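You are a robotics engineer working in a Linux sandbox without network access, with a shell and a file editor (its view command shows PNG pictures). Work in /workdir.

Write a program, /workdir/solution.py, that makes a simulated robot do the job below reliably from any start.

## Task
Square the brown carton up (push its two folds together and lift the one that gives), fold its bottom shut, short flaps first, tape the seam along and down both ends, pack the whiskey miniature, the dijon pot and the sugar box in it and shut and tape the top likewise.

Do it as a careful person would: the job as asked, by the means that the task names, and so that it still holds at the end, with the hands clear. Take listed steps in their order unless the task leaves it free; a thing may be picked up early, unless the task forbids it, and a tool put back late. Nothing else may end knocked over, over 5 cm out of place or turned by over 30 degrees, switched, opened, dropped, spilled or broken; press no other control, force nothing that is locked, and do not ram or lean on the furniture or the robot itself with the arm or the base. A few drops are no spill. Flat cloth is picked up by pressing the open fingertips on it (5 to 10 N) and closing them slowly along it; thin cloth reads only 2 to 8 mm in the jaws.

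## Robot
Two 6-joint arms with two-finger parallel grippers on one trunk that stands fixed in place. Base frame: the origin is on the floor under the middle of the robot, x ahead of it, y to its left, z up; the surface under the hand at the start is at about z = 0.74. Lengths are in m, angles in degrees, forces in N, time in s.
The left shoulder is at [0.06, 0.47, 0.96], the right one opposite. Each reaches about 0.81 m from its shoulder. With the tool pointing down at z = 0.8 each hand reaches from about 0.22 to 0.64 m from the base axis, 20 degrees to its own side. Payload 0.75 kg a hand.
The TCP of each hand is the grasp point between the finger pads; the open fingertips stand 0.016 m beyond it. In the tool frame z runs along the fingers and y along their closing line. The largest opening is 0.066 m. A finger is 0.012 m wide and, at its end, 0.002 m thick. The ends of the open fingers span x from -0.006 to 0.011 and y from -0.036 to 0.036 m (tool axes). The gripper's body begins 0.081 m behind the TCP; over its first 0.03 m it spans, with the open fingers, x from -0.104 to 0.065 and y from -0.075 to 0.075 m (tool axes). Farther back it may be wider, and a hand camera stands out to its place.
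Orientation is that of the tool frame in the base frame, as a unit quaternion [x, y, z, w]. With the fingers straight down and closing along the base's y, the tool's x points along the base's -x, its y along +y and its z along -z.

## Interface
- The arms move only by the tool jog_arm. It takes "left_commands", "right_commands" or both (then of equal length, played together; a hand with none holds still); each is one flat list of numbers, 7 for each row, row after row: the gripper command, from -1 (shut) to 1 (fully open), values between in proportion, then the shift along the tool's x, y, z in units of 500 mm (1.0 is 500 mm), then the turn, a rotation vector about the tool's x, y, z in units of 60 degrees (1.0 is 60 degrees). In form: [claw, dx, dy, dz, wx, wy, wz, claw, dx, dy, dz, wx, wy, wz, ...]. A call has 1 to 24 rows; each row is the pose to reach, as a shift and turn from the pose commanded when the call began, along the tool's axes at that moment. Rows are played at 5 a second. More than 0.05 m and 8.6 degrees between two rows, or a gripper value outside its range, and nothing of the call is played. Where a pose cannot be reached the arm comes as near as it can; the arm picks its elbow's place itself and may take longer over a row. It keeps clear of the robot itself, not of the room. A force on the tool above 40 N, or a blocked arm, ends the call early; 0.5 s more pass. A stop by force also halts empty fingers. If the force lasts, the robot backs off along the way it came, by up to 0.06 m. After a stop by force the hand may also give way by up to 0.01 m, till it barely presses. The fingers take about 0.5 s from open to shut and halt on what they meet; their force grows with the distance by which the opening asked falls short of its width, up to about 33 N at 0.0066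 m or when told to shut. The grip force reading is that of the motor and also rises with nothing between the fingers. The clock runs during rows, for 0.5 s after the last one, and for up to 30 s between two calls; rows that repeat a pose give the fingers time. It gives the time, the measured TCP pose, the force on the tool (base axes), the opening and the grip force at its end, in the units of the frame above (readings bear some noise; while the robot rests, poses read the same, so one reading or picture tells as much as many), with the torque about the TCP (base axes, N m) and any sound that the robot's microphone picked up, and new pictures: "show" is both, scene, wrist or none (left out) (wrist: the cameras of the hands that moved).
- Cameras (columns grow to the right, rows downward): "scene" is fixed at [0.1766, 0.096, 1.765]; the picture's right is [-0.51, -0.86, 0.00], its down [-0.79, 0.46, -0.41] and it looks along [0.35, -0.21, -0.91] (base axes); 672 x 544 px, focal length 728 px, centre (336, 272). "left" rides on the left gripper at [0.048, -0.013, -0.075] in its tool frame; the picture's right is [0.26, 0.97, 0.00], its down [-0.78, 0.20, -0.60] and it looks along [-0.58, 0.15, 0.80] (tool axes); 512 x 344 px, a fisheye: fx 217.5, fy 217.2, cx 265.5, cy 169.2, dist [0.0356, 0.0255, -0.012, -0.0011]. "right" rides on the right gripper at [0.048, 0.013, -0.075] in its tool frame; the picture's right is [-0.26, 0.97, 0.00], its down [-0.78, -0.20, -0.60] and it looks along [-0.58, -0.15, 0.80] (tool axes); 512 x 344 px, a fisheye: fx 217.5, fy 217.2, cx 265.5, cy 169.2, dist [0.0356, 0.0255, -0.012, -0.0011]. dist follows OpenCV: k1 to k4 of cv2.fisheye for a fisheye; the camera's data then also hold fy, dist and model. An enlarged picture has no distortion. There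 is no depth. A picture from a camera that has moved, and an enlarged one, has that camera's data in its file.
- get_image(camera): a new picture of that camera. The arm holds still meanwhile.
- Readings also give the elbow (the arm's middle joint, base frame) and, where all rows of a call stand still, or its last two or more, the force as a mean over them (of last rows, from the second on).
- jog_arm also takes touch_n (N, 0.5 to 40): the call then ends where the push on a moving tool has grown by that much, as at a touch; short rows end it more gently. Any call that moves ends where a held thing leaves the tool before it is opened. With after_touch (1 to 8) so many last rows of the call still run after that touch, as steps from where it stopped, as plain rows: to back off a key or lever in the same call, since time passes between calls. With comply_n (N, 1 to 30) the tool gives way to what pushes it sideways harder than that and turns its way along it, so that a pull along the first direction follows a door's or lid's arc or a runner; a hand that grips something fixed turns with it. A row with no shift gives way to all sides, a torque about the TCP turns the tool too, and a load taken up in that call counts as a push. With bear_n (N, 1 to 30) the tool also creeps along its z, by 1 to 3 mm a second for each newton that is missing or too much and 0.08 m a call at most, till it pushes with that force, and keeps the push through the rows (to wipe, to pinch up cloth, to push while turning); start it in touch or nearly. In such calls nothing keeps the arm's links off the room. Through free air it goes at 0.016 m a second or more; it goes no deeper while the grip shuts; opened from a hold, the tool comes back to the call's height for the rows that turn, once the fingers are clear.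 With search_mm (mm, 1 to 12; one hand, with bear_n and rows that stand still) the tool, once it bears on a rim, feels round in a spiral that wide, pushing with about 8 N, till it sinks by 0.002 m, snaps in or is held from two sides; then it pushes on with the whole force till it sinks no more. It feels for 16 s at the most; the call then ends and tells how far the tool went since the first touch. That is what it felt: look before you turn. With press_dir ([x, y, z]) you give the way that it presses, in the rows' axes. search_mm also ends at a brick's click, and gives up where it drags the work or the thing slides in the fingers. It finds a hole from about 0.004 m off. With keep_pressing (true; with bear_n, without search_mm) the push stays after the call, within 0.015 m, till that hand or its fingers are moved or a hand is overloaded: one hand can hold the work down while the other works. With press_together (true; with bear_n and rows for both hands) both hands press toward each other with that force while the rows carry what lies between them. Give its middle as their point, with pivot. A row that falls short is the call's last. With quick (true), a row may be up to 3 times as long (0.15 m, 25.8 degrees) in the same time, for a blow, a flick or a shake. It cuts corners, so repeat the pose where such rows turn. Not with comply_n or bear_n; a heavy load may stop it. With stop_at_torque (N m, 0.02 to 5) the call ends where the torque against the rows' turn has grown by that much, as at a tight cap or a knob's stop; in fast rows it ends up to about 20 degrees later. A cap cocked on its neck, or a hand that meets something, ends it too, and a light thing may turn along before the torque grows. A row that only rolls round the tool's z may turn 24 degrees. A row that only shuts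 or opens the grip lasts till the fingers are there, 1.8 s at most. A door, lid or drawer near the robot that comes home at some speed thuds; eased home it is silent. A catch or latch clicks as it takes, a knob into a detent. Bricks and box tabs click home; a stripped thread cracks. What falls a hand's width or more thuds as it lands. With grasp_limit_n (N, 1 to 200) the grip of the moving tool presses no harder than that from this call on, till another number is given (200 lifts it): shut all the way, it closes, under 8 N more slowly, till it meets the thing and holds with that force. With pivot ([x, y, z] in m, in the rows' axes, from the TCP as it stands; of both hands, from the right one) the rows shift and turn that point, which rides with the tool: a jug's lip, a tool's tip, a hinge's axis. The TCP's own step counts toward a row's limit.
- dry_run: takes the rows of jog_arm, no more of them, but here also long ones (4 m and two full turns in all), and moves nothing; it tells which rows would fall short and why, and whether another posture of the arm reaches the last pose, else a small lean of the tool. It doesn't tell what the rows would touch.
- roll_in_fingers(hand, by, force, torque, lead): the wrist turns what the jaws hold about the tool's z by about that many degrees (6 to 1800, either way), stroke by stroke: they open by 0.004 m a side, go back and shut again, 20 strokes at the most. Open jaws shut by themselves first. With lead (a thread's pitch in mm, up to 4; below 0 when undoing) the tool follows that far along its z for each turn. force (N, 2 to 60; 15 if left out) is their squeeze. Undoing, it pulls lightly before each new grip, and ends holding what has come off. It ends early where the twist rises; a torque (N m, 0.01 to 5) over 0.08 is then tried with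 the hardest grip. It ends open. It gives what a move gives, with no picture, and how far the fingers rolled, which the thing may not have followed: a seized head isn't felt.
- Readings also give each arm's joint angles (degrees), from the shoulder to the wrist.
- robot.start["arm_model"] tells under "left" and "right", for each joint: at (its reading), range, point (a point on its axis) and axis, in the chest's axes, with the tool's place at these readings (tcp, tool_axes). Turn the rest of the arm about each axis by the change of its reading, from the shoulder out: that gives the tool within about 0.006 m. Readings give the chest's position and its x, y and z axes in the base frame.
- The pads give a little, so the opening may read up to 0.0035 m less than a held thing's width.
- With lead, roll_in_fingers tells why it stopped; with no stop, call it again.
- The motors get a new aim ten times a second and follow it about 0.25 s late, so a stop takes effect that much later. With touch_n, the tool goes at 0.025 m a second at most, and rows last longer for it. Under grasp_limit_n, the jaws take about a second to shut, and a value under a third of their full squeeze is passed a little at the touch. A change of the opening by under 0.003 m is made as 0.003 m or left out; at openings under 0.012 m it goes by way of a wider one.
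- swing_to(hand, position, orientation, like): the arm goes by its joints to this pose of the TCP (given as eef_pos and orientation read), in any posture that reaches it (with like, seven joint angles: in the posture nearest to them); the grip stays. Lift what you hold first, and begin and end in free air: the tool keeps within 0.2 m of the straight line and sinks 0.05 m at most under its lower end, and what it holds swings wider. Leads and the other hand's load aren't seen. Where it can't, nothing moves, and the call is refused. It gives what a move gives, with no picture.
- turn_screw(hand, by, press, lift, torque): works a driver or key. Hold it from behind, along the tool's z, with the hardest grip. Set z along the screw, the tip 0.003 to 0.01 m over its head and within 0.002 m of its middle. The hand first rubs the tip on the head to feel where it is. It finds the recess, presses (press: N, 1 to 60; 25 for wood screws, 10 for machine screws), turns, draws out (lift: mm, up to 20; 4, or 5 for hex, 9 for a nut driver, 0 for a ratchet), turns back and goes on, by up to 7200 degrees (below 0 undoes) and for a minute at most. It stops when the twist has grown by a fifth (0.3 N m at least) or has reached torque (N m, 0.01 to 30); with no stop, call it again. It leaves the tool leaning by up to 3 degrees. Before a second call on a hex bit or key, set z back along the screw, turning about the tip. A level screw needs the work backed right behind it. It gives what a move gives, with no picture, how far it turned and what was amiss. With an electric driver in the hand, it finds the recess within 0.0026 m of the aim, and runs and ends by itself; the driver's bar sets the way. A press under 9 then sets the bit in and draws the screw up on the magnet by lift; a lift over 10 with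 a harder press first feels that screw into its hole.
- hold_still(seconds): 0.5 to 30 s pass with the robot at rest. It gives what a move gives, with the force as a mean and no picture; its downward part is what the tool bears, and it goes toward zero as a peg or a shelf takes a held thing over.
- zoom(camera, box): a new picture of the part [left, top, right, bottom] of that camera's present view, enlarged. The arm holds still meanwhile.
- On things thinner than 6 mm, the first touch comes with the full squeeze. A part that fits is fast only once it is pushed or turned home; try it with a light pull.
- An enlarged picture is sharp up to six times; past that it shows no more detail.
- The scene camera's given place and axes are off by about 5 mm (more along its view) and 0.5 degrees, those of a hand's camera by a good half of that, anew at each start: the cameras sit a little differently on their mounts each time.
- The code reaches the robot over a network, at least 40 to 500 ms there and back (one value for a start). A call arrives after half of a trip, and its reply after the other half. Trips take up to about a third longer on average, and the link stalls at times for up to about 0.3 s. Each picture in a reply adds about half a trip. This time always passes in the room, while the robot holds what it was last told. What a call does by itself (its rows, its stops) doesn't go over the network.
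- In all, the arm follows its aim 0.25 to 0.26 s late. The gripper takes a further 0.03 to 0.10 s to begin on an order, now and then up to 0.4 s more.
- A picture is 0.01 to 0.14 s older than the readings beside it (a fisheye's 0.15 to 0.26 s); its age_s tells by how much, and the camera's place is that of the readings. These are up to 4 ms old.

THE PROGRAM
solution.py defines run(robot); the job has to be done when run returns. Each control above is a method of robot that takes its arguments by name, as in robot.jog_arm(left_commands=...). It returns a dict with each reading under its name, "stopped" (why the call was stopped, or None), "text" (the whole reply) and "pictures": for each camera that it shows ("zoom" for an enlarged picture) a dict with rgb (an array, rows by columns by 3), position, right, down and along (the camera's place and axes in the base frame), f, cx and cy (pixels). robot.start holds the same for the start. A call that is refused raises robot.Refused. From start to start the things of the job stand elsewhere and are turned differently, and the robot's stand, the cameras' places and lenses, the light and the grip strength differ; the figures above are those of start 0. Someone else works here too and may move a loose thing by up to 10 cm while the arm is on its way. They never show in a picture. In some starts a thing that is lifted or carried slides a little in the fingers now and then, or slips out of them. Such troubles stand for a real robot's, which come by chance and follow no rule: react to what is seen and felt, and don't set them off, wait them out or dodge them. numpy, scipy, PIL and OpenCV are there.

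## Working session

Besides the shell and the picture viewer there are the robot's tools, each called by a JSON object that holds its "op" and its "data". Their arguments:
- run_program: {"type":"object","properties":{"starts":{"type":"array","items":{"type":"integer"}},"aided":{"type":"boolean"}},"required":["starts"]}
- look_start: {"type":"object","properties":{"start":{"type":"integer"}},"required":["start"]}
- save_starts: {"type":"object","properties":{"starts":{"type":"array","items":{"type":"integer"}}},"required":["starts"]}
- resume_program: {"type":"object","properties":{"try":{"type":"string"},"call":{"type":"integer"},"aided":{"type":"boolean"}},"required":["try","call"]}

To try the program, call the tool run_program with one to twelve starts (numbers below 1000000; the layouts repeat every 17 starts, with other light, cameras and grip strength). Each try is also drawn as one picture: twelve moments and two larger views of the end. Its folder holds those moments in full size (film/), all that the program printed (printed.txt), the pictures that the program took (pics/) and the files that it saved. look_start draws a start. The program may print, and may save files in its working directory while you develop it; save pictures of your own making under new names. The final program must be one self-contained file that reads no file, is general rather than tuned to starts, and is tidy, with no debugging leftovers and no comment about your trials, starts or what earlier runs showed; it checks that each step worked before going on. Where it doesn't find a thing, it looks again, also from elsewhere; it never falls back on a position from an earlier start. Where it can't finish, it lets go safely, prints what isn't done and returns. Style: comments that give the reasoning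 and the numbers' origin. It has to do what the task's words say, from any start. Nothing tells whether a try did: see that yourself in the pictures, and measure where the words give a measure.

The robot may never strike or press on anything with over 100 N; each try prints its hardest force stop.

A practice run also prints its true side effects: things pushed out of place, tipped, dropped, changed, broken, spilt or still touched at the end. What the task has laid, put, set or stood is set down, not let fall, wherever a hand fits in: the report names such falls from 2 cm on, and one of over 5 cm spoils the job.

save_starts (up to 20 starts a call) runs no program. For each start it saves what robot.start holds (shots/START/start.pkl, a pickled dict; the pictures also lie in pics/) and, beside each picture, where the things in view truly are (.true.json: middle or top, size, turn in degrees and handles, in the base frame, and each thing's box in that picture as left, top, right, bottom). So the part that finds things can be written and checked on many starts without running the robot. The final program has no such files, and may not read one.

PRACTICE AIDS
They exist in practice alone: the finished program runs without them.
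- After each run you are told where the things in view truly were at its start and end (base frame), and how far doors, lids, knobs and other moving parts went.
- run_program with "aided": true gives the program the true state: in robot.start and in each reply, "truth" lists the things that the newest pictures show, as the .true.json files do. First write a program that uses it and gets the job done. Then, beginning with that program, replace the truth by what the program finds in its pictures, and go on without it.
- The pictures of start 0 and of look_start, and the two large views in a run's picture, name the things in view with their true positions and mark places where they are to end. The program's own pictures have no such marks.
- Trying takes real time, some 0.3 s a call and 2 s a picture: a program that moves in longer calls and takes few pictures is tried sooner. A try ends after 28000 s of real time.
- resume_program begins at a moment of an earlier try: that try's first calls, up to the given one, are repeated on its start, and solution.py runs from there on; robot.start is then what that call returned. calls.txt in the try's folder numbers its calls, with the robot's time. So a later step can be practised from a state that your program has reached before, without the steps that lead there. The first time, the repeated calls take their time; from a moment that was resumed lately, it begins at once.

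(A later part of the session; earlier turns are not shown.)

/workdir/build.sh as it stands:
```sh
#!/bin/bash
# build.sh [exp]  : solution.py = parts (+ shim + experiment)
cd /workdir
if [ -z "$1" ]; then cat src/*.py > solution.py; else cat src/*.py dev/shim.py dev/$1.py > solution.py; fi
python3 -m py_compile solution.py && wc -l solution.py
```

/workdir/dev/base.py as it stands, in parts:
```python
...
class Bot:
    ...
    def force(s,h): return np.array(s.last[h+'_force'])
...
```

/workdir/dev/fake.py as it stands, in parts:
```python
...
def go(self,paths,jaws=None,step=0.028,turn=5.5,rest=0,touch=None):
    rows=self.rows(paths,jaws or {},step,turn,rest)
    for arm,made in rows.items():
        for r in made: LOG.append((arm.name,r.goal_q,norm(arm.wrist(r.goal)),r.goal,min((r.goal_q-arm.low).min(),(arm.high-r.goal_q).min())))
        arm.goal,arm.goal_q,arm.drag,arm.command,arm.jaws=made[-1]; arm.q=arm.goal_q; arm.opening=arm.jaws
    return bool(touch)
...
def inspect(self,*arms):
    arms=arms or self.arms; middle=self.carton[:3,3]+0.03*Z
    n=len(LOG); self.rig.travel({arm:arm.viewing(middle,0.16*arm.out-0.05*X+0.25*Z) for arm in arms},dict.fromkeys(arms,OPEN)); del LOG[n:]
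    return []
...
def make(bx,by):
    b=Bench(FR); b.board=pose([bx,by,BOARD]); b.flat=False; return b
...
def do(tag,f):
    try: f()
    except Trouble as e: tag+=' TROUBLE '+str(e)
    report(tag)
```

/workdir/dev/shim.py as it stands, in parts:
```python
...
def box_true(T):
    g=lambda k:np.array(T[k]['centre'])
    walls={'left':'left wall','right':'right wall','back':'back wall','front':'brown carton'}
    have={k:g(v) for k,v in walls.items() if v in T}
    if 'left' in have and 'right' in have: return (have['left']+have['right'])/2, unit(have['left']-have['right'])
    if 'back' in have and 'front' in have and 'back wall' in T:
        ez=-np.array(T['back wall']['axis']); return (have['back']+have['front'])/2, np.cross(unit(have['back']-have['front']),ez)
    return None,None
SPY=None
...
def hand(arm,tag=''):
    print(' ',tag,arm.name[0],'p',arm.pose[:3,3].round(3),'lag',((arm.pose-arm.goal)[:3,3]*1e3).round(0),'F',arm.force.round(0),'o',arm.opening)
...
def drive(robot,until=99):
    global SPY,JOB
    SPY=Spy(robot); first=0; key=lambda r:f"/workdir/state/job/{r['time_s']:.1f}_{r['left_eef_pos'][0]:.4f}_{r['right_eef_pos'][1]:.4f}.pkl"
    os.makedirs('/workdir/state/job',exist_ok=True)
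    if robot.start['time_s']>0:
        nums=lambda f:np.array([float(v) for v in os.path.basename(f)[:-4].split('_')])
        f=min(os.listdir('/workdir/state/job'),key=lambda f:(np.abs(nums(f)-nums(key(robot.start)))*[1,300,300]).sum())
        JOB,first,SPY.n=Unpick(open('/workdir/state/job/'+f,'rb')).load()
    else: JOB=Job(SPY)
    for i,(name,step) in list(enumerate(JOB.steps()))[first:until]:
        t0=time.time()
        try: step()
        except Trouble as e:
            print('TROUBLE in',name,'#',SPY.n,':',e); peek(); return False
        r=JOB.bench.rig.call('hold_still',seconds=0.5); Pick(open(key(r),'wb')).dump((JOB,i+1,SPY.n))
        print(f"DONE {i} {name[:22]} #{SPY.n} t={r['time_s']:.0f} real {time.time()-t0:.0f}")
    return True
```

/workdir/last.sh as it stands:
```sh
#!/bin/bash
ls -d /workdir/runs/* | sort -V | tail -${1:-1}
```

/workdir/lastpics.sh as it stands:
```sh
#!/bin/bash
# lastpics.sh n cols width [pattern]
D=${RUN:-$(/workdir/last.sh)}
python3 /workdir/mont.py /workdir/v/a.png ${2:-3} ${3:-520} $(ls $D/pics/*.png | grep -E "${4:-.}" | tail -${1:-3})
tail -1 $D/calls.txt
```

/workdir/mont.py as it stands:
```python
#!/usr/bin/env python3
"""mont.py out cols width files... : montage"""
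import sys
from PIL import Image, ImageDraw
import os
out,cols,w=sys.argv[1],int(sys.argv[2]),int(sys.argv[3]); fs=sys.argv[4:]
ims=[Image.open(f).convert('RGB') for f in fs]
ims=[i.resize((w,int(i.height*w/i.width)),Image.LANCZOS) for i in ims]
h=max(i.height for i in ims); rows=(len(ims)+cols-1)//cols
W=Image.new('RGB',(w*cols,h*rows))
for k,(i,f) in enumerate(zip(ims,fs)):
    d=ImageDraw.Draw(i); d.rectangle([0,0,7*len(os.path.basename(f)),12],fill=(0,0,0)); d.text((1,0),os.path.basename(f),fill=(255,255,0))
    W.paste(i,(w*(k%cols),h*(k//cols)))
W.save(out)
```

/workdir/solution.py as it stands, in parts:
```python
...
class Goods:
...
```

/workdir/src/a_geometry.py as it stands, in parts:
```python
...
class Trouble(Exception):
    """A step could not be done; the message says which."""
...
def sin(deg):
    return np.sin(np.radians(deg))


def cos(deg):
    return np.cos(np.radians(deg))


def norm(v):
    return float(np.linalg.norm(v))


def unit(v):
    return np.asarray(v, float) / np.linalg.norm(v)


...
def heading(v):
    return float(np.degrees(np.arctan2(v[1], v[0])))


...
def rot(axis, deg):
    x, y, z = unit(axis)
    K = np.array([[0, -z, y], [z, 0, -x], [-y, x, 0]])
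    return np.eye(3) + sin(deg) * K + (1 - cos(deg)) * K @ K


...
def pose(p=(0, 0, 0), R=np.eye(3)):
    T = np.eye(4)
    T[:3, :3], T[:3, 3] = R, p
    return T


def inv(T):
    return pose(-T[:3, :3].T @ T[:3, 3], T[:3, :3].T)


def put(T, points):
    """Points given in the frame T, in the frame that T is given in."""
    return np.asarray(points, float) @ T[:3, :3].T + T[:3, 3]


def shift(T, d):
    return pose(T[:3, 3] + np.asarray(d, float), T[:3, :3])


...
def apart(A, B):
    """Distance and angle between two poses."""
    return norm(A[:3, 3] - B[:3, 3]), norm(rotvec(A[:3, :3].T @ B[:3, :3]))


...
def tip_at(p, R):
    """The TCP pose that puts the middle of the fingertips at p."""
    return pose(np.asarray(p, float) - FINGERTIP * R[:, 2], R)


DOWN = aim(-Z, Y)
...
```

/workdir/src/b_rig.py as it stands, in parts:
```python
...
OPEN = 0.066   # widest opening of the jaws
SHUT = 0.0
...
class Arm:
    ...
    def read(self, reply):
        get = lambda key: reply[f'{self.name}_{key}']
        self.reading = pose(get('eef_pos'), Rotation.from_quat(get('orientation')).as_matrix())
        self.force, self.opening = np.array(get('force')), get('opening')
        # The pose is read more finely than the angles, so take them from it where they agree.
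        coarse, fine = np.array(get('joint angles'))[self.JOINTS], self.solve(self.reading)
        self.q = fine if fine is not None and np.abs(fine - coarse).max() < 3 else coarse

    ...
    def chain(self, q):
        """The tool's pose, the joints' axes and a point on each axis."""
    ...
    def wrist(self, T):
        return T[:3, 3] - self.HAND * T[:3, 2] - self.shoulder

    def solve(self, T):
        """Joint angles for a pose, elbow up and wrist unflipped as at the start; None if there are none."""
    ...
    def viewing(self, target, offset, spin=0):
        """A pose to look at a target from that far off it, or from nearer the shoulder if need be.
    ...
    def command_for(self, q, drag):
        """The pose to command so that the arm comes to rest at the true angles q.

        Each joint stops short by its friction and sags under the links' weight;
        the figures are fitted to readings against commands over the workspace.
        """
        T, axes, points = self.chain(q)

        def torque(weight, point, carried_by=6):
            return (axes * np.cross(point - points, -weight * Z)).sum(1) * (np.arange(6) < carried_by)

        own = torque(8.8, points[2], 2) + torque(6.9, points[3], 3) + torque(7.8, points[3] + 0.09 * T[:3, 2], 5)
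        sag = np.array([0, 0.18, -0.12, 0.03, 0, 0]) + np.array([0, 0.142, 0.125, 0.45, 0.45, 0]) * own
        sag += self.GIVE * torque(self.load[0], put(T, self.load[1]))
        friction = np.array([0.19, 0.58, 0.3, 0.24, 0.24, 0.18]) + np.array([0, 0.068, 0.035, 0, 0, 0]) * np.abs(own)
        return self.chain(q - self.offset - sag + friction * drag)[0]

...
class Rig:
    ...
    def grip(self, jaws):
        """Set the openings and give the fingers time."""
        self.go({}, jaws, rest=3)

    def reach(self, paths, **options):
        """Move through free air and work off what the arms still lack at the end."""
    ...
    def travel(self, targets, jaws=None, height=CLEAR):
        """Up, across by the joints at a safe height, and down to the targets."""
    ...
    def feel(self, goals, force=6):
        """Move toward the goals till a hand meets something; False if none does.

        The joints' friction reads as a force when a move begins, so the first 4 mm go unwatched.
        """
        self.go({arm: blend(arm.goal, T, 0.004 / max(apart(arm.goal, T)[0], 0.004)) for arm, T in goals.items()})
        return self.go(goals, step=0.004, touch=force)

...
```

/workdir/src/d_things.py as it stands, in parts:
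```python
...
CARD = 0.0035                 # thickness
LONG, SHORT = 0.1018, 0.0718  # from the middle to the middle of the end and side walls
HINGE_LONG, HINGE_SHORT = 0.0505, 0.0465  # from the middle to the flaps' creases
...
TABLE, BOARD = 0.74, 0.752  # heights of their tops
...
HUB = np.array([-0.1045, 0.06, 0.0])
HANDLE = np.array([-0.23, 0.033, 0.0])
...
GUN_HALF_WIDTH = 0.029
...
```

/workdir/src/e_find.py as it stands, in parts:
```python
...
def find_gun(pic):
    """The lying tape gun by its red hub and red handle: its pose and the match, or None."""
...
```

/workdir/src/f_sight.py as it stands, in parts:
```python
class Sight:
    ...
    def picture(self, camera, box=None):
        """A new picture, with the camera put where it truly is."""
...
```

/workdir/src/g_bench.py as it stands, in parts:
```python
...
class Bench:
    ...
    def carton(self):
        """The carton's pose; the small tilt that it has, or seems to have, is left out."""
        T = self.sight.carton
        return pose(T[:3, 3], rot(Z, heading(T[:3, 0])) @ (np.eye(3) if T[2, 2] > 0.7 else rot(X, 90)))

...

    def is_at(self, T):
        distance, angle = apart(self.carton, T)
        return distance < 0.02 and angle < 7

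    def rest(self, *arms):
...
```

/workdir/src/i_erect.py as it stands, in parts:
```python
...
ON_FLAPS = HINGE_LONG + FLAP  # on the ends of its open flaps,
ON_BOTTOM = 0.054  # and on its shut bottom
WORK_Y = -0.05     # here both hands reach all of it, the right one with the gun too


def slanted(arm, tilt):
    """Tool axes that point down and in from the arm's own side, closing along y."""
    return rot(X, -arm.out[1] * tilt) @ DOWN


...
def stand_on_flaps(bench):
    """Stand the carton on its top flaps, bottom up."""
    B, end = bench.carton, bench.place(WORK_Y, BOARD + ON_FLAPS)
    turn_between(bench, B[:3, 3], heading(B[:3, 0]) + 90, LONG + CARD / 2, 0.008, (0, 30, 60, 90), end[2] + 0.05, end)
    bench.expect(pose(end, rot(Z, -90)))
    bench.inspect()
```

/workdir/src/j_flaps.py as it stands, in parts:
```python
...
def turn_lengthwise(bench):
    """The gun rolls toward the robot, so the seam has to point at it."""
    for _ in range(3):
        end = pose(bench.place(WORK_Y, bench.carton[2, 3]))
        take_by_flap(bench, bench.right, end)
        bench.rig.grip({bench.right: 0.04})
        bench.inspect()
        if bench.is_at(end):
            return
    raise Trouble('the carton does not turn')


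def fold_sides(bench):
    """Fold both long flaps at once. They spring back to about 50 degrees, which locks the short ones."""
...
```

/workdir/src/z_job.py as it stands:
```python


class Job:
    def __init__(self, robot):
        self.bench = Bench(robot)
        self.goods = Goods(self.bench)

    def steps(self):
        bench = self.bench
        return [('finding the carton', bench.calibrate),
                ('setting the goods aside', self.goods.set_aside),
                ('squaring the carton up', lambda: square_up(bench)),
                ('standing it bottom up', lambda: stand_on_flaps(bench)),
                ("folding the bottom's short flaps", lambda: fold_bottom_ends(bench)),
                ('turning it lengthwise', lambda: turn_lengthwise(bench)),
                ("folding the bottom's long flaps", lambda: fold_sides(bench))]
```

View /workdir/runs/042_start5/film.png

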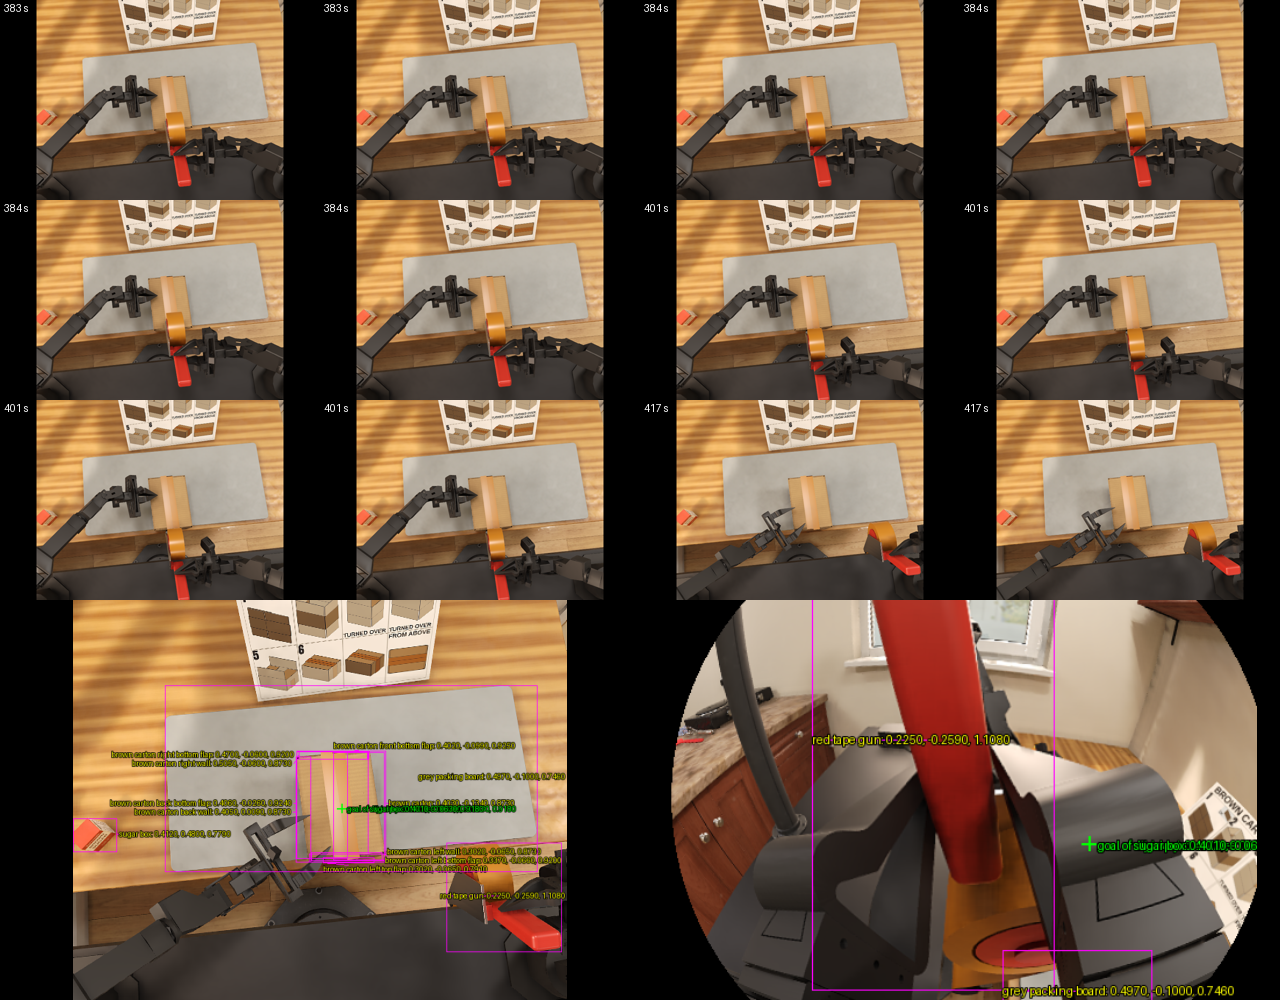

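```bash
cd /workdir && grep -n "gun" dev/survey.py dev/t[3-9].py dev/t1[01].py | cut -c1-220 | head; cat > src/k_tape.py <<'E'


# ---------------------------------------------------------------------------
# The tape gun, in the right hand
# ---------------------------------------------------------------------------

class Gun:
    GRIP = pose([-0.2, 0.0345, -0.003], DOWN)  # the hand on the handle, next to the frame
    HANDLE_WIDTH = 0.021
    WEIGHT = (4.5, np.array([-0.09, 0.015, 0.0]))  # and where it acts, in the tool frame
    ROLLER = 0.012
    UPRIGHT = np.column_stack([-Z, X, -Y])  # roller down, tape roll away from the robot

    def __init__(self, bench):
        self.bench, self.rig, self.sight, self.arm = bench, bench.rig, bench.sight, bench.right
        self.home = None       # where it lay at first
        self.hand = self.GRIP  # the hand's pose in the gun's frame

    def find(self):
        """Look down on the gun from close by; first where it last lay, then all over the right of the bench."""
        middle = (HUB + HANDLE) / 2
        places = [] if self.home is None else [put(self.home, middle)]
        places += [put(self.bench.board, [x, y, 0.03]) for y in (-0.31, -0.45, -0.17) for x in (0, -0.12, 0.12)]
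        for place in places:
            for _ in range(3):
                self.rig.travel({self.arm: self.arm.viewing(place, 0.28 * Z - 0.05 * X)}, {self.arm: OPEN})
                T, quality = find_gun(self.sight.picture('right')) or (None, 0)
                if quality < 0.5:
                    break
                if norm((put(T, middle) - place)[:2]) < 0.05:
                    return T
                place = put(T, middle)
        raise Trouble('the tape gun is not to be found')

    def rising(self, lying):
        """The hand's way from the lying gun to the upright one.

        Lifted level, the gun would swivel in the fingers; so it is raised about its nose,
        which stays on the board till the gun hangs steeply, and swung round on it.
        """
        nose, turn = lying[:2, 3], heading(lying[:3, 0])
        drawn = np.array([min(nose[0], 0.42), nose[1]])
        inward = np.array([drawn[0], max(nose[1], -0.52)])
        stages = [(nose, turn, up) for up in (0, 5, 10, 20, 30, 40)]
        stages += [(drawn, t, 40) for t in np.linspace(turn, -90, 10)]
        stages += [(inward, -90, up) for up in range(40, 91, 5)]
        return [pose([*p, BOARD + GUN_HALF_WIDTH * cos(up) + self.ROLLER * sin(up) + max(0, up - 70) * 0.0015],
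                     rot(Z, t) @ rot(Y, up)) @ self.GRIP for p, t, up in stages]

    def take(self):
        arm, rig = self.arm, self.rig
        for _ in range(4):
            T = self.find()
            self.home = T if self.home is None else self.home
            way = self.rising(T)
            rig.travel({arm: shift(way[0], 0.05 * Z)}, {arm: 0.05}, Goods.LOW)
            if not rig.feel({arm: way[0]}, 12):
                rig.grip({arm: SHUT})
                if abs(arm.opening - self.HANDLE_WIDTH) < 0.004:
                    arm.holding, self.hand = 'tape gun', self.GRIP
                    rig.go({arm: way}, step=0.015)
                    arm.load = self.WEIGHT
                    rig.by({arm: 0.08 * Z})
                    return
            rig.grip({arm: OPEN})
            rig.by({arm: 0.06 * Z})
        raise Trouble('the hand does not get hold of the tape gun')

    def put_back(self):
        arm, rig = self.arm, self.rig
        way = [shift(T, 0.004 * Z) for T in self.rising(self.home)[::-1]]
        rig.go({arm: [shift(way[0], (arm.goal - way[0])[2, 3] * Z), shift(way[0], 0.01 * Z)]})
        arm.load = (0.0, np.zeros(3))
        rig.go({arm: way}, step=0.015)
        arm.holding = None
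        rig.grip({arm: 0.05})
        rig.by({arm: 0.08 * Z})

    def at(self, top, u, w, slant):
        """The hand's pose that has the roller u along the seam and w over the top, and the handle slanting ahead."""
        return top @ pose([u, 0, w], rot(Y, -slant) @ self.UPRIGHT) @ self.hand

    def roll(self, top, stages):
        """Move through these (u, w, slant); returns how often tape was heard to rip off the roll."""
        self.rig.heard = []
        self.rig.go({self.arm: [self.at(top, *stage) for stage in stages]}, step=0.005)
        return ' '.join(self.rig.heard).count('rip')


def hold_seam(bench, top):
    """The open left hand presses both long flaps down at the near end, a fingertip on each."""
    def at(w):
        return top @ tip_at([-0.065, 0, w], rot(Y, -37) @ DOWN)

    bench.rig.travel({bench.left: at(0.06)}, {bench.left: OPEN}, top[2, 3] + 0.07)
    # The flaps push back with about 15 N, and the tilted hand gives 20 mm to that.
    bench.rig.go({bench.left: at(-0.018)}, step=0.006)


def hold_aside(bench, top):
    """Once the tape holds the flaps, the left hand makes way and steadies the carton beside the seam."""
    def at(w):
        return top @ tip_at([0.02, 0.052, w], slanted(bench.left, 54))

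    rig, left = bench.rig, bench.left
    rig.by({left: 0.04 * Z}, step=0.008)
    rig.go({left: [shift(left.goal, 0.1 * Y + 0.02 * Z), shift(at(0.04), 0.03 * Y), at(0.02)]}, {left: SHUT})
    rig.go({left: at(-0.02)}, step=0.006)


def tape_seam(bench, gun):
    """One strip: up the far end, along the seam and down the near end."""
    rig, end = bench.rig, LONG + CARD / 2 + gun.ROLLER
    top = shift(bench.carton, (HINGE_LONG + CARD / 2) * Z)
    hold_seam(bench, top)
    peek('held'); hand(bench.left)
    over = gun.at(top, end + 0.018, 0.035, 5)
    rig.go({gun.arm: [shift(gun.arm.goal, max(0, (over - gun.arm.goal)[2, 3]) * Z), shift(over, -0.12 * Y), over]})
    rig.reach({gun.arm: gun.at(top, end + 0.018, -0.052, 5)}, step=0.012)
    spy_gun(top, 'out')
    for stages in ([(end - 0.016, -0.052, 5)], [(end - 0.016, -0.008, 5)],
                   [(end - 0.024, 0.004, 7), (end - 0.04, 0.002, 10), (end - 0.06, -0.003, 10)], [(0.015, -0.004, 10)]):
        spy_gun(top, (stages[-1], gun.roll(top, stages)))
    hold_aside(bench, top)
    peek('aside'); hand(bench.left)
    for stages in ([(-0.07, -0.004, 15)], [(-0.1, -0.002, 30)], [(-0.112, 0.002, 50)], [(-0.122, 0.0, 55)], [(-0.122, -0.012, 55)], [(-0.1, -0.02, 55)], [(-0.098, -0.055, 55)]):
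        spy_gun(top, (stages[-1], gun.roll(top, stages)))
    for k in (0.06, 0.09, 0.11, 0.13):
        gun.roll(top, [(-end - k * cos(35), -0.055 + k * sin(35), 50)])
        spy_gun(top, (k, rig.heard))
        if 'snap' in ' '.join(rig.heard):
            break
    rig.go({gun.arm: [gun.at(top, -0.17, 0.04, 35), shift(gun.at(top, -0.05, 0.05, 5), -0.2 * Y)]})
    rig.by({bench.left: 0.05 * Z + 0.02 * Y})
    bench.upper.update(left=90.0, right=90.0)
E
cat >> dev/shim.py <<'E'
def gun_true():
    t=SPY.fresh.get('red tape gun')
    if t is None: return None
    c=np.array(t['centre']); d=c-np.array(t['handles'][0]); y=JOB.bench.right.pose[:3,1]
    if y@d<0: y=-y
    n=unit(np.cross(d,y)); ex=rot(n,-np.degrees(np.arctan2(0.017,0.094)))@unit(d); R=np.column_stack([ex,np.cross(n,ex),n])
    return pose(c+R@[0.1425,-0.0515,0],R)
def spy_gun(top,tag=''):
    SPY.get_image(camera='right'); G=gun_true(); a=JOB.bench.right
    if G is None: return print(tag)
    tag=str(tag).replace('np.float64','')
    if isinstance(tag,str): tag=re.sub(r'(\.\d{3})\d+',r'\1',tag)
    c,_=box_true(SPY.fresh); g=inv(top)@G; r=inv(top)@a.pose@inv(JOB.gun.hand); psi=lambda g:round(np.degrees(np.arctan2(g[0,0],-g[2,0])))
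    print('  ',tag,'true',(g[:3,3]*1e3).round().astype(int),psi(g),'read',(r[:3,3]*1e3).round().astype(int),psi(r),'o',a.opening,'' if c is None else ((c-top[:3,3]+0.052*Z)*1e3).round().astype(int))
E
python3 - <<'E'
s=open('/workdir/src/z_job.py').read()
s=s.replace('''lambda: fold_sides(bench))]''','''lambda: fold_sides(bench)),
                ('taking the tape gun', self.gun.take),
                ('taping the bottom', lambda: tape_seam(bench, self.gun)),
                ('putting the gun back', self.gun.put_back)]''').replace('''        self.goods = Goods(self.bench)
''','''        self.goods = Goods(self.bench)
        self.gun = Gun(self.bench)
''')
open('/workdir/src/z_job.py','w').write(s)
s=open('/workdir/dev/shim.py').read()
s=s.replace("""    else: JOB=Job(SPY)""","""        if not hasattr(JOB,'gun'): JOB.gun=Gun(JOB.bench)
    else: JOB=Job(SPY)""")
open('/workdir/dev/shim.py','w').write(s)
E
cat > dev/t12.py <<'E'
exec(open('/workdir/dev/fake.py').read())
peek=hand=spy_gun=lambda *a:None
for bx,by in ((0.347,-0.31),(0.502,-0.1),(0.502,-0.222),(0.35,-0.157)):
    b=make(bx,by); print(bx,by); b.sight.carton=pose(b.place(WORK_Y,BOARD+ON_FLAPS)); b.inspect()
    g=Gun(b); g.HANDLE_WIDTH=0; g.find=lambda:pose([bx+0.1425,by-0.315-0.0515,BOARD+0.029]); b.rig.feel=lambda goals,f=0:b.rig.go(goals)
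    do('take',g.take); do('tape',lambda:tape_seam(b,g)); b.sight.carton=pose(b.place(WORK_Y,BOARD+ON_BOTTOM)); do('top',lambda:tape_seam(b,g)); do('back',g.put_back)
E
python3 dev/t12.py
```

```text
dev/survey.py:29:    p=np.array(T['red tape gun']['centre']); rad=level(p-R.shoulder)
dev/survey.py:30:    rig.travel({R:R.viewing(p,p+Z*0.28-X*0.07,Y)},height=0.88); shot('right','gun')
dev/survey.py:31:    rig.travel({R:R.viewing(p,p+Z*0.26+Y*0.05,X)},height=0.88); shot('right','gun')
dev/t10.py:16:        elif sh['tag']=='gun':
dev/t10.py:17:            r=find_gun(p)
dev/t10.py:18:            if r is None: line+='gun none | '; continue
dev/t10.py:19:            P,q=r; t=T['red tape gun']; line+=f"g {((put(P,[-.1425,.0515,0])-t['centre'])*1e3).round(0)} {heading(P[:3,0])-t['yaw']:.1f} q{q:.2f} | "
dev/t11.py:6:    ps=[pic(sh) for sh in s['shots'] if sh['tag']=='gun']
dev/t11.py:8:        P,q=find_gun(p); hub=put(P,HUB); R=rot(Z,T['red tape gun']['yaw']); P=pose(hub-R@HUB,R); P[2,3]=0.781; E=Edges(p)
0.347 -0.31
take
   r reach 0.480 at [ 0.36 -0.16  1.09] margin 7 q -37..33 -3..35 86..135 -17..76 31..119 -37..64 low 0.762
tape TROUBLE the right hand cannot reach [ 0.07 -0.05  1.06]
   l reach 0.571 at [ 0.29 -0.05  1.01] margin 29 q 39..78 11..41 50..100 -39..73 34..84 -11..89 low 0.877
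   r reach 0.548 at [ 0.52 -0.05  1.16] margin 4 q -32..80 -12..36 62..145 77..165 40..122 -44..81 low 0.938
top TROUBLE the right hand cannot reach [ 0.07 -0.05  0.99]
   l reach 0.550 at [ 0.29 -0.05  0.94] margin 25 q 39..78 16..45 61..106 -43..85 23..75 -26..97 low 0.809
   r reach 0.527 at [ 0.52 -0.05  1.1 ] margin 7 q 13..80 -14..41 71..147 95..168 38..78 -50..68 low 0.870
back
   r reach 0.468 at [ 0.45 -0.52  1.01] margin 10 q -37..68 0..41 90..156 -17..157 32..116 -46..65 low 0.766
0.502 -0.1
take
   r reach 0.568 at [ 0.49 -0.43  0.91] margin 6 q -26..28 8..48 52..121 -0..77 42..120 4..69 low 0.762
tape
   l reach 0.586 at [ 0.35 -0.05  1.01] margin 26 q 34..72 17..44 40..90 -38..66 39..85 -5..81 low 0.877
   r reach 0.599 at [ 0.58 -0.05  1.16] margin 1 q -26..86 -19..50 29..142 79..174 31..115 -45..97 low 0.938
top TROUBLE the right hand cannot reach [ 0.07 -0.05  1.03]
   l reach 0.566 at [ 0.35 -0.05  0.94] margin 21 q 34..72 21..49 53..96 -42..74 28..74 -17..89 low 0.809
   r reach 0.579 at [ 0.58 -0.05  1.1 ] margin 5 q 4..82 -3..53 45..146 91..170 54..86 -45..81 low 0.870
back
   r reach 0.569 at [ 0.49 -0.43  0.91] margin 6 q -26..77 -12..48 51..157 0..163 42..120 -38..70 low 0.766
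0.502 -0.222
take
   r reach 0.573 at [ 0.49 -0.55  0.91] margin 5 q -32..28 9..50 49..119 -9..76 43..121 -12..64 low 0.762
tape
   l reach 0.586 at [ 0.35 -0.05  1.01] margin 26 q 34..72 17..44 40..90 -38..66 39..85 -5..81 low 0.877
   r reach 0.599 at [ 0.58 -0.05  1.16] margin 1 q -32..86 -19..50 29..142 77..174 31..122 -45..97 low 0.938
top TROUBLE the right hand cannot reach [ 0.07 -0.05  1.03]
   l reach 0.566 at [ 0.35 -0.05  0.94] margin 21 q 34..72 21..49 53..96 -42..74 28..74 -17..89 low 0.809
   r reach 0.579 at [ 0.58 -0.05  1.1 ] margin 5 q 4..82 -3..53 45..146 91..170 54..86 -45..81 low 0.870
back
   r reach 0.574 at [ 0.49 -0.55  0.91] margin 5 q -32..77 -14..50 49..158 -9..164 43..121 -38..65 low 0.766
0.35 -0.157
take
   r reach 0.482 at [ 0.36 -0.16  1.09] margin 7 q -32..32 -13..35 86..146 -2..76 26..119 -5..64 low 0.762
tape TROUBLE the right hand cannot reach [ 0.07 -0.05  1.06]
   l reach 0.572 at [ 0.3  -0.05  1.01] margin 29 q 39..78 11..41 50..99 -39..72 34..84 -11..88 low 0.877
   r reach 0.550 at [ 0.52 -0.05  1.16] margin 0 q -32..86 -12..36 61..145 77..175 41..122 -46..81 low 0.938
top TROUBLE the right hand cannot reach [ 0.07 -0.05  0.99]
   l reach 0.551 at [ 0.3  -0.05  0.94] margin 25 q 39..78 16..45 60..105 -43..84 23..75 -26..96 low 0.809
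   r reach 0.529 at [ 0.52 -0.05  1.1 ] margin 1 q 13..86 -17..42 70..147 94..174 35..78 -50..69 low 0.870
back
   r reach 0.468 at [ 0.45 -0.52  1.01] margin 10 q -32..67 -9..41 90..156 -2..157 27..116 -46..65 low 0.766
```

```bash
cd /workdir && cat > dev/t13.py <<'E'
exec(open('/workdir/dev/fake.py').read())
b=make(.347,-.2); g=Gun(b); R=b.right; R.low-=30; R.high+=30; end=LONG+CARD/2+.012
for x,y,yaw in ((.367,-.05,0),(.367,-.05,6),(.367,-.02,8),(.40,-.05,0),(.427,-.05,0),(.427,-.08,0)):
  for z in (.925,.858):
    top=pose([x,y,z],rot(Z,yaw)); s=f'{x} {y} {yaw} {z}: '
    for st in ((end+.018,.035,15),(end+.018,-.052,5),(-.122,0,55),(-.098,-.055,55),(-.16,-.03,40),(-.2,0.0,20)):
        T=g.at(top,*st); q=R.solve(T); s+=f'| {norm(R.wrist(T)):.3f} {q[2]:.0f} {q[3]:.0f} {q[4]:.0f} ' if q is not None else '| none '
    print(s, round(norm(b.left.wrist(top@tip_at([-0.065,0,.06],rot(Y,-37)@DOWN))),3))
E
python3 dev/t13.py; grep -h "^ *r\|offset" runs/058_start23/printed.txt | head -5; python3 - <<'E'
import pickle
for m,o,B in pickle.load(open('/workdir/state/cal.pkl','rb')): print({k:v.round(1).tolist() for k,v in o.items()})
E
```

```text
0.367 -0.05 0 0.925: | 0.518 74 94 63 | 0.522 72 99 65 | 0.251 142 164 42 | 0.238 145 160 57 | 0.253 142 163 42 | 0.286 135 146 32  0.568
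0.367 -0.05 0 0.858: | 0.496 81 100 64 | 0.511 76 103 67 | 0.230 147 168 59 | 0.232 146 163 73 | 0.231 146 167 59 | 0.253 142 155 47  0.548
0.367 -0.05 6 0.925: | 0.540 65 92 68 | 0.546 62 95 70 | 0.233 146 146 46 | 0.223 148 146 61 | 0.235 146 145 46 | 0.275 137 127 40  0.587
0.367 -0.05 6 0.858: | 0.519 73 96 69 | 0.536 67 98 71 | 0.210 151 153 63 | 0.217 149 149 76 | 0.212 150 152 62 | 0.241 144 139 52  0.567
0.367 -0.02 8 0.925: | 0.561 55 91 67 | 0.568 52 93 69 | 0.253 142 143 47 | 0.246 143 143 60 | 0.256 141 142 47 | 0.294 133 126 42  0.565
0.367 -0.02 8 0.858: | 0.541 65 95 67 | 0.559 57 97 69 | 0.233 146 150 62 | 0.241 144 147 74 | 0.235 146 149 62 | 0.263 140 137 52  0.546
0.4 -0.05 0 0.925: | 0.545 63 92 64 | 0.551 60 96 66 | 0.258 141 153 44 | 0.249 143 152 58 | 0.261 140 152 44 | 0.296 133 135 37  0.575
0.4 -0.05 0 0.858: | 0.524 71 97 65 | 0.541 65 100 67 | 0.238 145 159 60 | 0.244 144 155 72 | 0.240 145 158 60 | 0.265 139 146 49  0.556
0.427 -0.05 0 0.925: | 0.568 52 90 65 | 0.575 48 93 67 | 0.267 139 145 47 | 0.261 140 145 59 | 0.270 138 144 47 | 0.307 130 129 40  0.582
0.427 -0.05 0 0.858: | 0.548 62 95 66 | 0.565 53 97 68 | 0.248 143 152 61 | 0.256 141 149 72 | 0.250 142 151 60 | 0.276 137 139 51  0.563
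0.427 -0.08 0 0.925: | 0.557 57 91 68 | 0.564 54 94 70 | 0.243 144 142 48 | 0.236 145 142 62 | 0.246 143 140 48 | 0.285 135 124 43  0.609
0.427 -0.08 0 0.858: | 0.536 67 95 69 | 0.554 59 97 71 | 0.221 148 149 63 | 0.230 147 146 75 | 0.224 148 147 63 | 0.253 142 136 53  0.591
{'left': [-0.7, -0.1, 0.0, 1.8, -2.2, -1.6], 'right': [-0.1, 0.1, -0.2, -0.4, -2.7, 3.1]}
{'left': [-1.3, 0.1, 0.1, 0.7, 1.0, -1.5], 'right': [0.6, 0.3, -0.3, -1.3, -2.0, 0.3]}
{'left': [-1.1, 0.2, 0.3, 1.3, -0.3, 0.4], 'right': [0.1, -0.0, -0.3, 0.2, -1.1, -1.4]}
{'left': [-1.4, 0.2, 0.5, 1.8, -0.2, -2.7], 'right': [-2.4, 0.4, -0.8, 9.4, -1.8, -1.7]}
{'left': [-0.7, 0.4, -0.1, 1.7, -1.0, -0.2], 'right': [0.4, 0.0, 0.2, -2.2, -1.5, -1.7]}
{'left': [-1.0, -0.1, 0.0, 2.5, -0.8, 0.8], 'right': [-0.2, 0.2, -0.1, -1.1, -1.1, -3.0]}
{'left': [0.5, 0.2, 0.1, -2.4, 1.2, -4.5], 'right': [-0.1, 0.1, -0.1, 0.8, 1.3, 2.8]}
{'left': [-0.7, 0.2, 0.1, 0.7, 1.4, -3.5], 'right': [0.6, 0.1, 0.1, -1.9, -0.7, -0.2]}
```

```bash
cd /workdir && python3 - <<'E'
s=open('src/b_rig.py').read()
s=s.replace("return self.chain(q - self.offset - sag + friction * drag)[0]","return self.chain(np.clip(q - self.offset - sag + friction * drag, self.low + 1, self.high - 1))[0]")
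open('src/b_rig.py','w').write(s)
s=open('src/g_bench.py').read()
s=s.replace('''    def is_at(self, T):
        distance, angle = apart(self.carton, T)
        return distance < 0.02 and angle < 7
''','''    def station(self, height):
        """The carton's pose for taping. Close to the robot it is turned a little, for the right forearm's sake."""
        near = np.interp(self.place(0, 0)[0], [0.37, 0.42], [1, 0])
        return pose(self.place(-0.05 + 0.015 * near, BOARD + height), rot(Z, 6 * near))

    def is_at(self, T):
        distance, angle = apart(self.carton, T)
        return distance < 0.018 and angle < 5
''')
open('src/g_bench.py','w').write(s)
s=open('src/i_erect.py').read()
s=s.replace('''WORK_Y = -0.05     # here both hands reach all of it, the right one with the gun too
''','').replace("bench.place(WORK_Y, BOARD + ON_FLAPS)","bench.place(-0.04, BOARD + ON_FLAPS)")
open('src/i_erect.py','w').write(s)
s=open('src/j_flaps.py').read()
s=s.replace("end = pose(bench.place(WORK_Y, bench.carton[2, 3]))","end = bench.station(ON_FLAPS)")
open('src/j_flaps.py','w').write(s)
s=open('src/k_tape.py').read()
a=s.index("        nose, turn = lying[:2, 3]"); b=s.index("        return [pose([*p, BOARD")
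s=s[:a]+'''        nose, turn = lying[:2, 3], heading(lying[:3, 0])
        spot = np.array([0.4, -0.44])  # ahead of the shoulder, where the wrist can point at the carton
        stages = [(nose, turn, up) for up in (0, 5, 10, 20, 30)]
        stages += [(nose + t * (spot - nose), turn + t * (-90 - turn), 40) for t in np.linspace(0, 1, 10)]
        stages += [(spot, -90, up) for up in range(45, 91, 5)]
'''+s[b:]
s=s.replace("over = gun.at(top, end + 0.018, 0.035, 5)","over = gun.at(top, end + 0.018, 0.035, 15)")
s=s.replace("-0.055 + k * sin(35), 50)])","-0.055 + k * sin(35), np.interp(k, [0.02, 0.1], [50, 20]))])")
s=s.replace("[gun.at(top, -0.17, 0.04, 35), shift(gun.at(top, -0.05, 0.05, 5), -0.2 * Y)]","[gun.at(top, -0.17, 0.04, 10), shift(gun.at(top, -0.05, 0.05, 5), -0.2 * Y)]")
s=s.replace("top @ tip_at([-0.065, 0, w], rot(Y, -37) @ DOWN)","top @ tip_at([-0.065, 0, w], rot(Y, -37) @ DOWN)")
open('src/k_tape.py','w').write(s)
E
sed -i 's/pose(b.place(WORK_Y,BOARD+ON_FLAPS))/b.station(ON_FLAPS)/; s/pose(b.place(WORK_Y,BOARD+ON_BOTTOM))/b.station(ON_BOTTOM)/' dev/t12.py; python3 dev/t12.py | grep -v "^   l" | cut -c1-130; ./build.sh go
```

```text
0.347 -0.31
take
   r reach 0.486 at [ 0.36 -0.15  1.09] margin 15 q -37..34 -3..27 84..135 -15..77 31..111 -37..71 low 0.762
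tape
   r reach 0.553 at [ 0.52 -0.02  1.08] margin 13 q -24..73 -21..43 59..145 79..149 33..113 -37..74 low 0.938
top
   r reach 0.543 at [ 0.52 -0.02  1.01] margin 20 q 7..73 -13..48 64..148 90..155 45..89 -46..68 low 0.870
back
   r reach 0.451 at [ 0.33 -0.64  0.91] margin 14 q -37..9 -3..27 95..135 -15..89 32..112 -37..72 low 0.766
0.502 -0.1
take
   r reach 0.568 at [ 0.49 -0.43  0.91] margin 6 q -24..28 13..48 52..112 -0..77 42..120 4..71 low 0.762
tape
   r reach 0.575 at [ 0.58 -0.05  1.08] margin 13 q -24..66 -16..49 48..140 79..147 34..113 -35..78 low 0.938
top
   r reach 0.565 at [ 0.58 -0.05  1.01] margin 17 q 4..66 -9..53 53..143 91..152 46..87 -45..69 low 0.870
back
   r reach 0.569 at [ 0.49 -0.43  0.91] margin 6 q -24..9 3..48 51..116 0..90 42..120 4..72 low 0.766
0.502 -0.222
take
   r reach 0.573 at [ 0.49 -0.55  0.91] margin 5 q -24..28 13..50 49..112 -6..77 43..121 -12..71 low 0.762
tape
   r reach 0.575 at [ 0.58 -0.05  1.08] margin 13 q -24..66 -16..49 48..140 79..147 34..113 -35..78 low 0.938
top
   r reach 0.565 at [ 0.58 -0.05  1.01] margin 17 q 4..66 -9..53 53..143 91..152 46..87 -45..69 low 0.870
back
   r reach 0.574 at [ 0.49 -0.55  0.91] margin 5 q -24..9 3..50 49..116 -6..90 43..121 -12..72 low 0.766
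0.35 -0.157
take
   r reach 0.488 at [ 0.36 -0.15  1.09] margin 15 q -24..34 -13..27 84..146 -2..77 26..111 -5..71 low 0.762
tape
   r reach 0.556 at [ 0.52 -0.02  1.08] margin 13 q -24..73 -21..43 58..145 79..148 33..113 -36..74 low 0.938
top
   r reach 0.546 at [ 0.52 -0.02  1.01] margin 21 q 7..73 -13..48 63..148 90..154 45..89 -46..68 low 0.870
back
   r reach 0.437 at [ 0.43 -0.44  1.11] margin 14 q -24..9 -9..27 99..146 -2..88 27..112 -5..72 low 0.766
1803 solution.py
```

```bash
cd /workdir && python3 - <<'E'
s=open('src/k_tape.py').read()
s=s.replace("for up in (0, 5, 10, 20, 30)]","for up in (0, 5, 10, 20)]").replace("turn + t * (-90 - turn), 40) for t in np.linspace(0, 1, 10)]","turn + t * (-90 - turn), min(40, 28 + 40 * t))\n                   for t in np.linspace(0, 1, 10)]")
open('src/k_tape.py','w').write(s)
E
./build.sh go
```

```text
1804 solution.py
```

{"op": "resume_program", "data": {"try": "061_start17", "call": 317, "aided": true}}

```text
start 17: the program ran to its end; ended at 585 s after 33 calls; force stops 1, the hardest at 40 N; side effects: parcel back bottom is still touched; parcel front bottom is still touched; parcel gun is still touched; picture: runs/062_start17/film.png
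truly, at the start (base frame, m): whiskey miniature middle [0.468, 0.252, 0.759], turned 3.0 degrees; brown carton inside top [0.43, -0.153, 0.825], turned -89.0 degrees; dijon pot middle [0.45, 0.055, 0.785], turned -140.0 degrees; sugar box middle [0.632, 0.076, 0.791], turned 143.0 degrees; brown carton front bottom flap middle [0.389, -0.154, 0.754], turned to 0.0 degrees (shut 90.0, open 0.0); brown carton left bottom flap middle [0.392, -0.124, 0.76], turned to 0.0 degrees (shut 90.0, open 0.0); brown carton back bottom flap middle [0.392, -0.294, 0.763], turned to 0.0 degrees (shut 90.0, open 0.0); brown carton left wall middle [0.474, -0.122, 0.76], turned to 2.0 degrees (shut 90.0, open 0.0); brown carton back wall middle [0.478, -0.292, 0.763], turned to 178.0 degrees (shut 90.0, open 0.0); grey packing board middle [0.502, -0.222, 0.746], turned -89.0 degrees; brown carton left top flap middle [0.557, -0.121, 0.76], turned to 0.0 degrees (shut 90.0, open 0.0); brown carton front top flap middle [0.561, -0.151, 0.754], turned to 0.0 degrees (shut 90.0, open 0.0); brown carton back top flap middle [0.564, -0.291, 0.763], turned to 0.0 degrees (shut 90.0, open 0.0); red tape gun middle [0.507, -0.537, 0.781], turned 1.0 degrees
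truly, at the end (base frame, m): brown carton middle [0.425, -0.124, 0.873], turned 0.0 degrees; whiskey miniature middle [0.317, 0.464, 0.78], turned -11.0 degrees; brown carton inside top [0.425, -0.052, 0.918], turned 0.0 degrees; dijon pot middle [0.437, 0.459, 0.773], turned -140.0 degrees; sugar box middle [0.555, 0.457, 0.779], turned 140.0 degrees; brown carton left bottom flap middle [0.362, -0.053, 0.921], turned to 89.5 degrees (shut 90.0, open 0.0); brown carton left wall middle [0.326, -0.052, 0.873], turned to 87.5 degrees (shut 90.0, open 0.0); brown carton front bottom flap middle [0.425, -0.088, 0.929], turned to 82.2 degrees (shut 90.0, open 0.0); red tape gun middle [0.59, -0.043, 0.985], turned 40.0 degrees; brown carton back bottom flap middle [0.431, -0.016, 0.926], turned to 87.6 degrees (shut 90.0, open 0.0); brown carton back wall middle [0.431, 0.02, 0.873], turned to 92.5 degrees (shut 90.0, open 0.0); brown carton right bottom flap middle [0.494, -0.051, 0.92], turned to 89.6 degrees (shut 90.0, open 0.0); brown carton left top flap middle [0.326, -0.052, 0.791], turned to 0.0 degrees (shut 90.0, open 0.0); brown carton right wall middle [0.53, -0.052, 0.873], turned to 87.5 degrees (shut 90.0, open 0.0); brown carton front top flap middle [0.425, -0.123, 0.787], turned to 0.5 degrees (shut 90.0, open 0.0); brown carton back top flap middle [0.431, 0.019, 0.787], turned to 0.9 degrees (shut 90.0, open 0.0)
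truly, parts that move: brown carton front bottom flap turns from 90 (shut) to 0 (open) degrees: 0 at the start, -0.1 to 90.3 on the way, 82.2 at the end; brown carton left bottom flap turns from 90 (shut) to 0 (open) degrees: 0 at the start, 0 to 153.8 on the way, 89.5 at the end; brown carton back bottom flap turns from 90 (shut) to 0 (open) degrees: 0 at the start, 0 to 90.3 on the way, 87.6 at the end; brown carton left wall turns from 90 (shut) to 0 (open) degrees: 2 at the start, 2 to 90.1 on the way, 87.5 at the end; brown carton back wall turns from 90 (shut) to 0 (open) degrees: 178 at the start, 89.9 to 178 on the way, 92.5 at the end; brown carton left top flap turns from 90 (shut) to 0 (open) degrees: 0 at the start, 0 to 0 on the way, 0 at the end; brown carton front top flap turns from 90 (shut) to 0 (open) degrees: 0 at the start, 0 to 3.8 on the way, 0.5 at the end; brown carton back top flap turns from 90 (shut) to 0 (open) degrees: 0 at the start, -0.6 to 1.6 on the way, 0.9 at the end
DONE 7 taking the tape gun #337 t=564 real 24
  held # 344 true [ 0.428 -0.052  0.873] yaw -0.3 err [-3.  2.  0.] 0.2 backB=90 backT=2 backW=92 frontB=86 frontT=-0 leftB=90 leftT=0 leftW=88 rightB=90 rightW=88
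   l p [ 0.35  -0.054  0.943] lag [ 0. -5. 23.] F [-2.  4. 14.] o 0.0645
   out true [135  12 -48] 4 read [132   0 -52] 5 o 0.0217 [ 3 -2  0]
  [stop] 349 stopped in row 5 (right hand): the force on the tool passed its limit at 40 N (the readings are from after the
TROUBLE in taping the bottom # 349 : stopped in row 5 (right hand): the force on the tool passed its limit at 40 N (the readings are from after the stop); the commanded pose is now the measured one
   # 350 true [ 0.428 -0.052  0.873] yaw 0.0 err [-3.  3.  0.] -0.1 backB=88 backT=1 backW=92 frontB=82 frontT=0 leftB=90 leftT=0 leftW=88 rightB=90 rightW=88
```

```bash
cd /workdir && ./lastpics.sh 4 2 640
```

```text
350 584.6 s get_image
```

View /workdir/v/a.png

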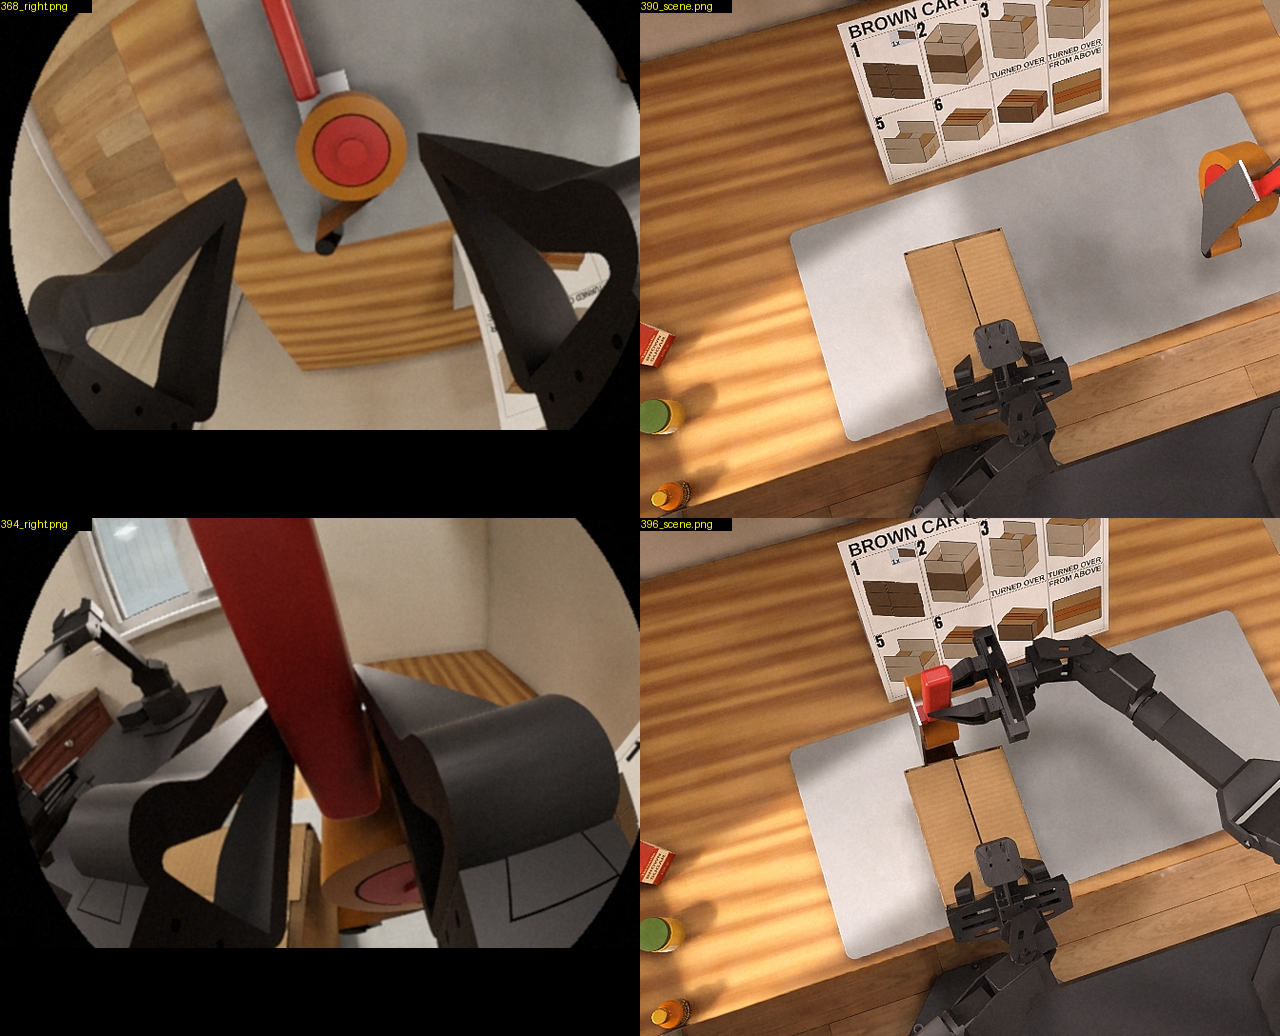

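```bash
cd /workdir && cat > dev/exp.py <<'E'
def tape_seam(bench, gun):
    rig, end = bench.rig, LONG + CARD / 2 + gun.ROLLER
    top = shift(bench.carton, (HINGE_LONG + CARD / 2) * Z)
    hold_seam(bench, top)
    over = gun.at(top, end + 0.018, 0.035, 15)
    rig.go({gun.arm: [shift(gun.arm.goal, max(0, (over - gun.arm.goal)[2, 3]) * Z), shift(over, -0.12 * Y), over]})
    rig.reach({gun.arm: gun.at(top, end + 0.03, -0.052, 5)}, step=0.012)
    for d in (0.03,0.026,0.022,0.018,0.012,0.006,0.0,-0.004,-0.008,-0.012):
        gun.roll(top,[(end+d,-0.052,5)]); a=gun.arm
        spy_gun(top,(d,a.force.round(0),SPY.last['right_torque'],a.q.round(0)[1:3],a.drag.round(1)[:3]))
    raise Trouble('x')
def run(robot): drive(robot)
E
./build.sh exp
```

```text
1814 solution.py
```

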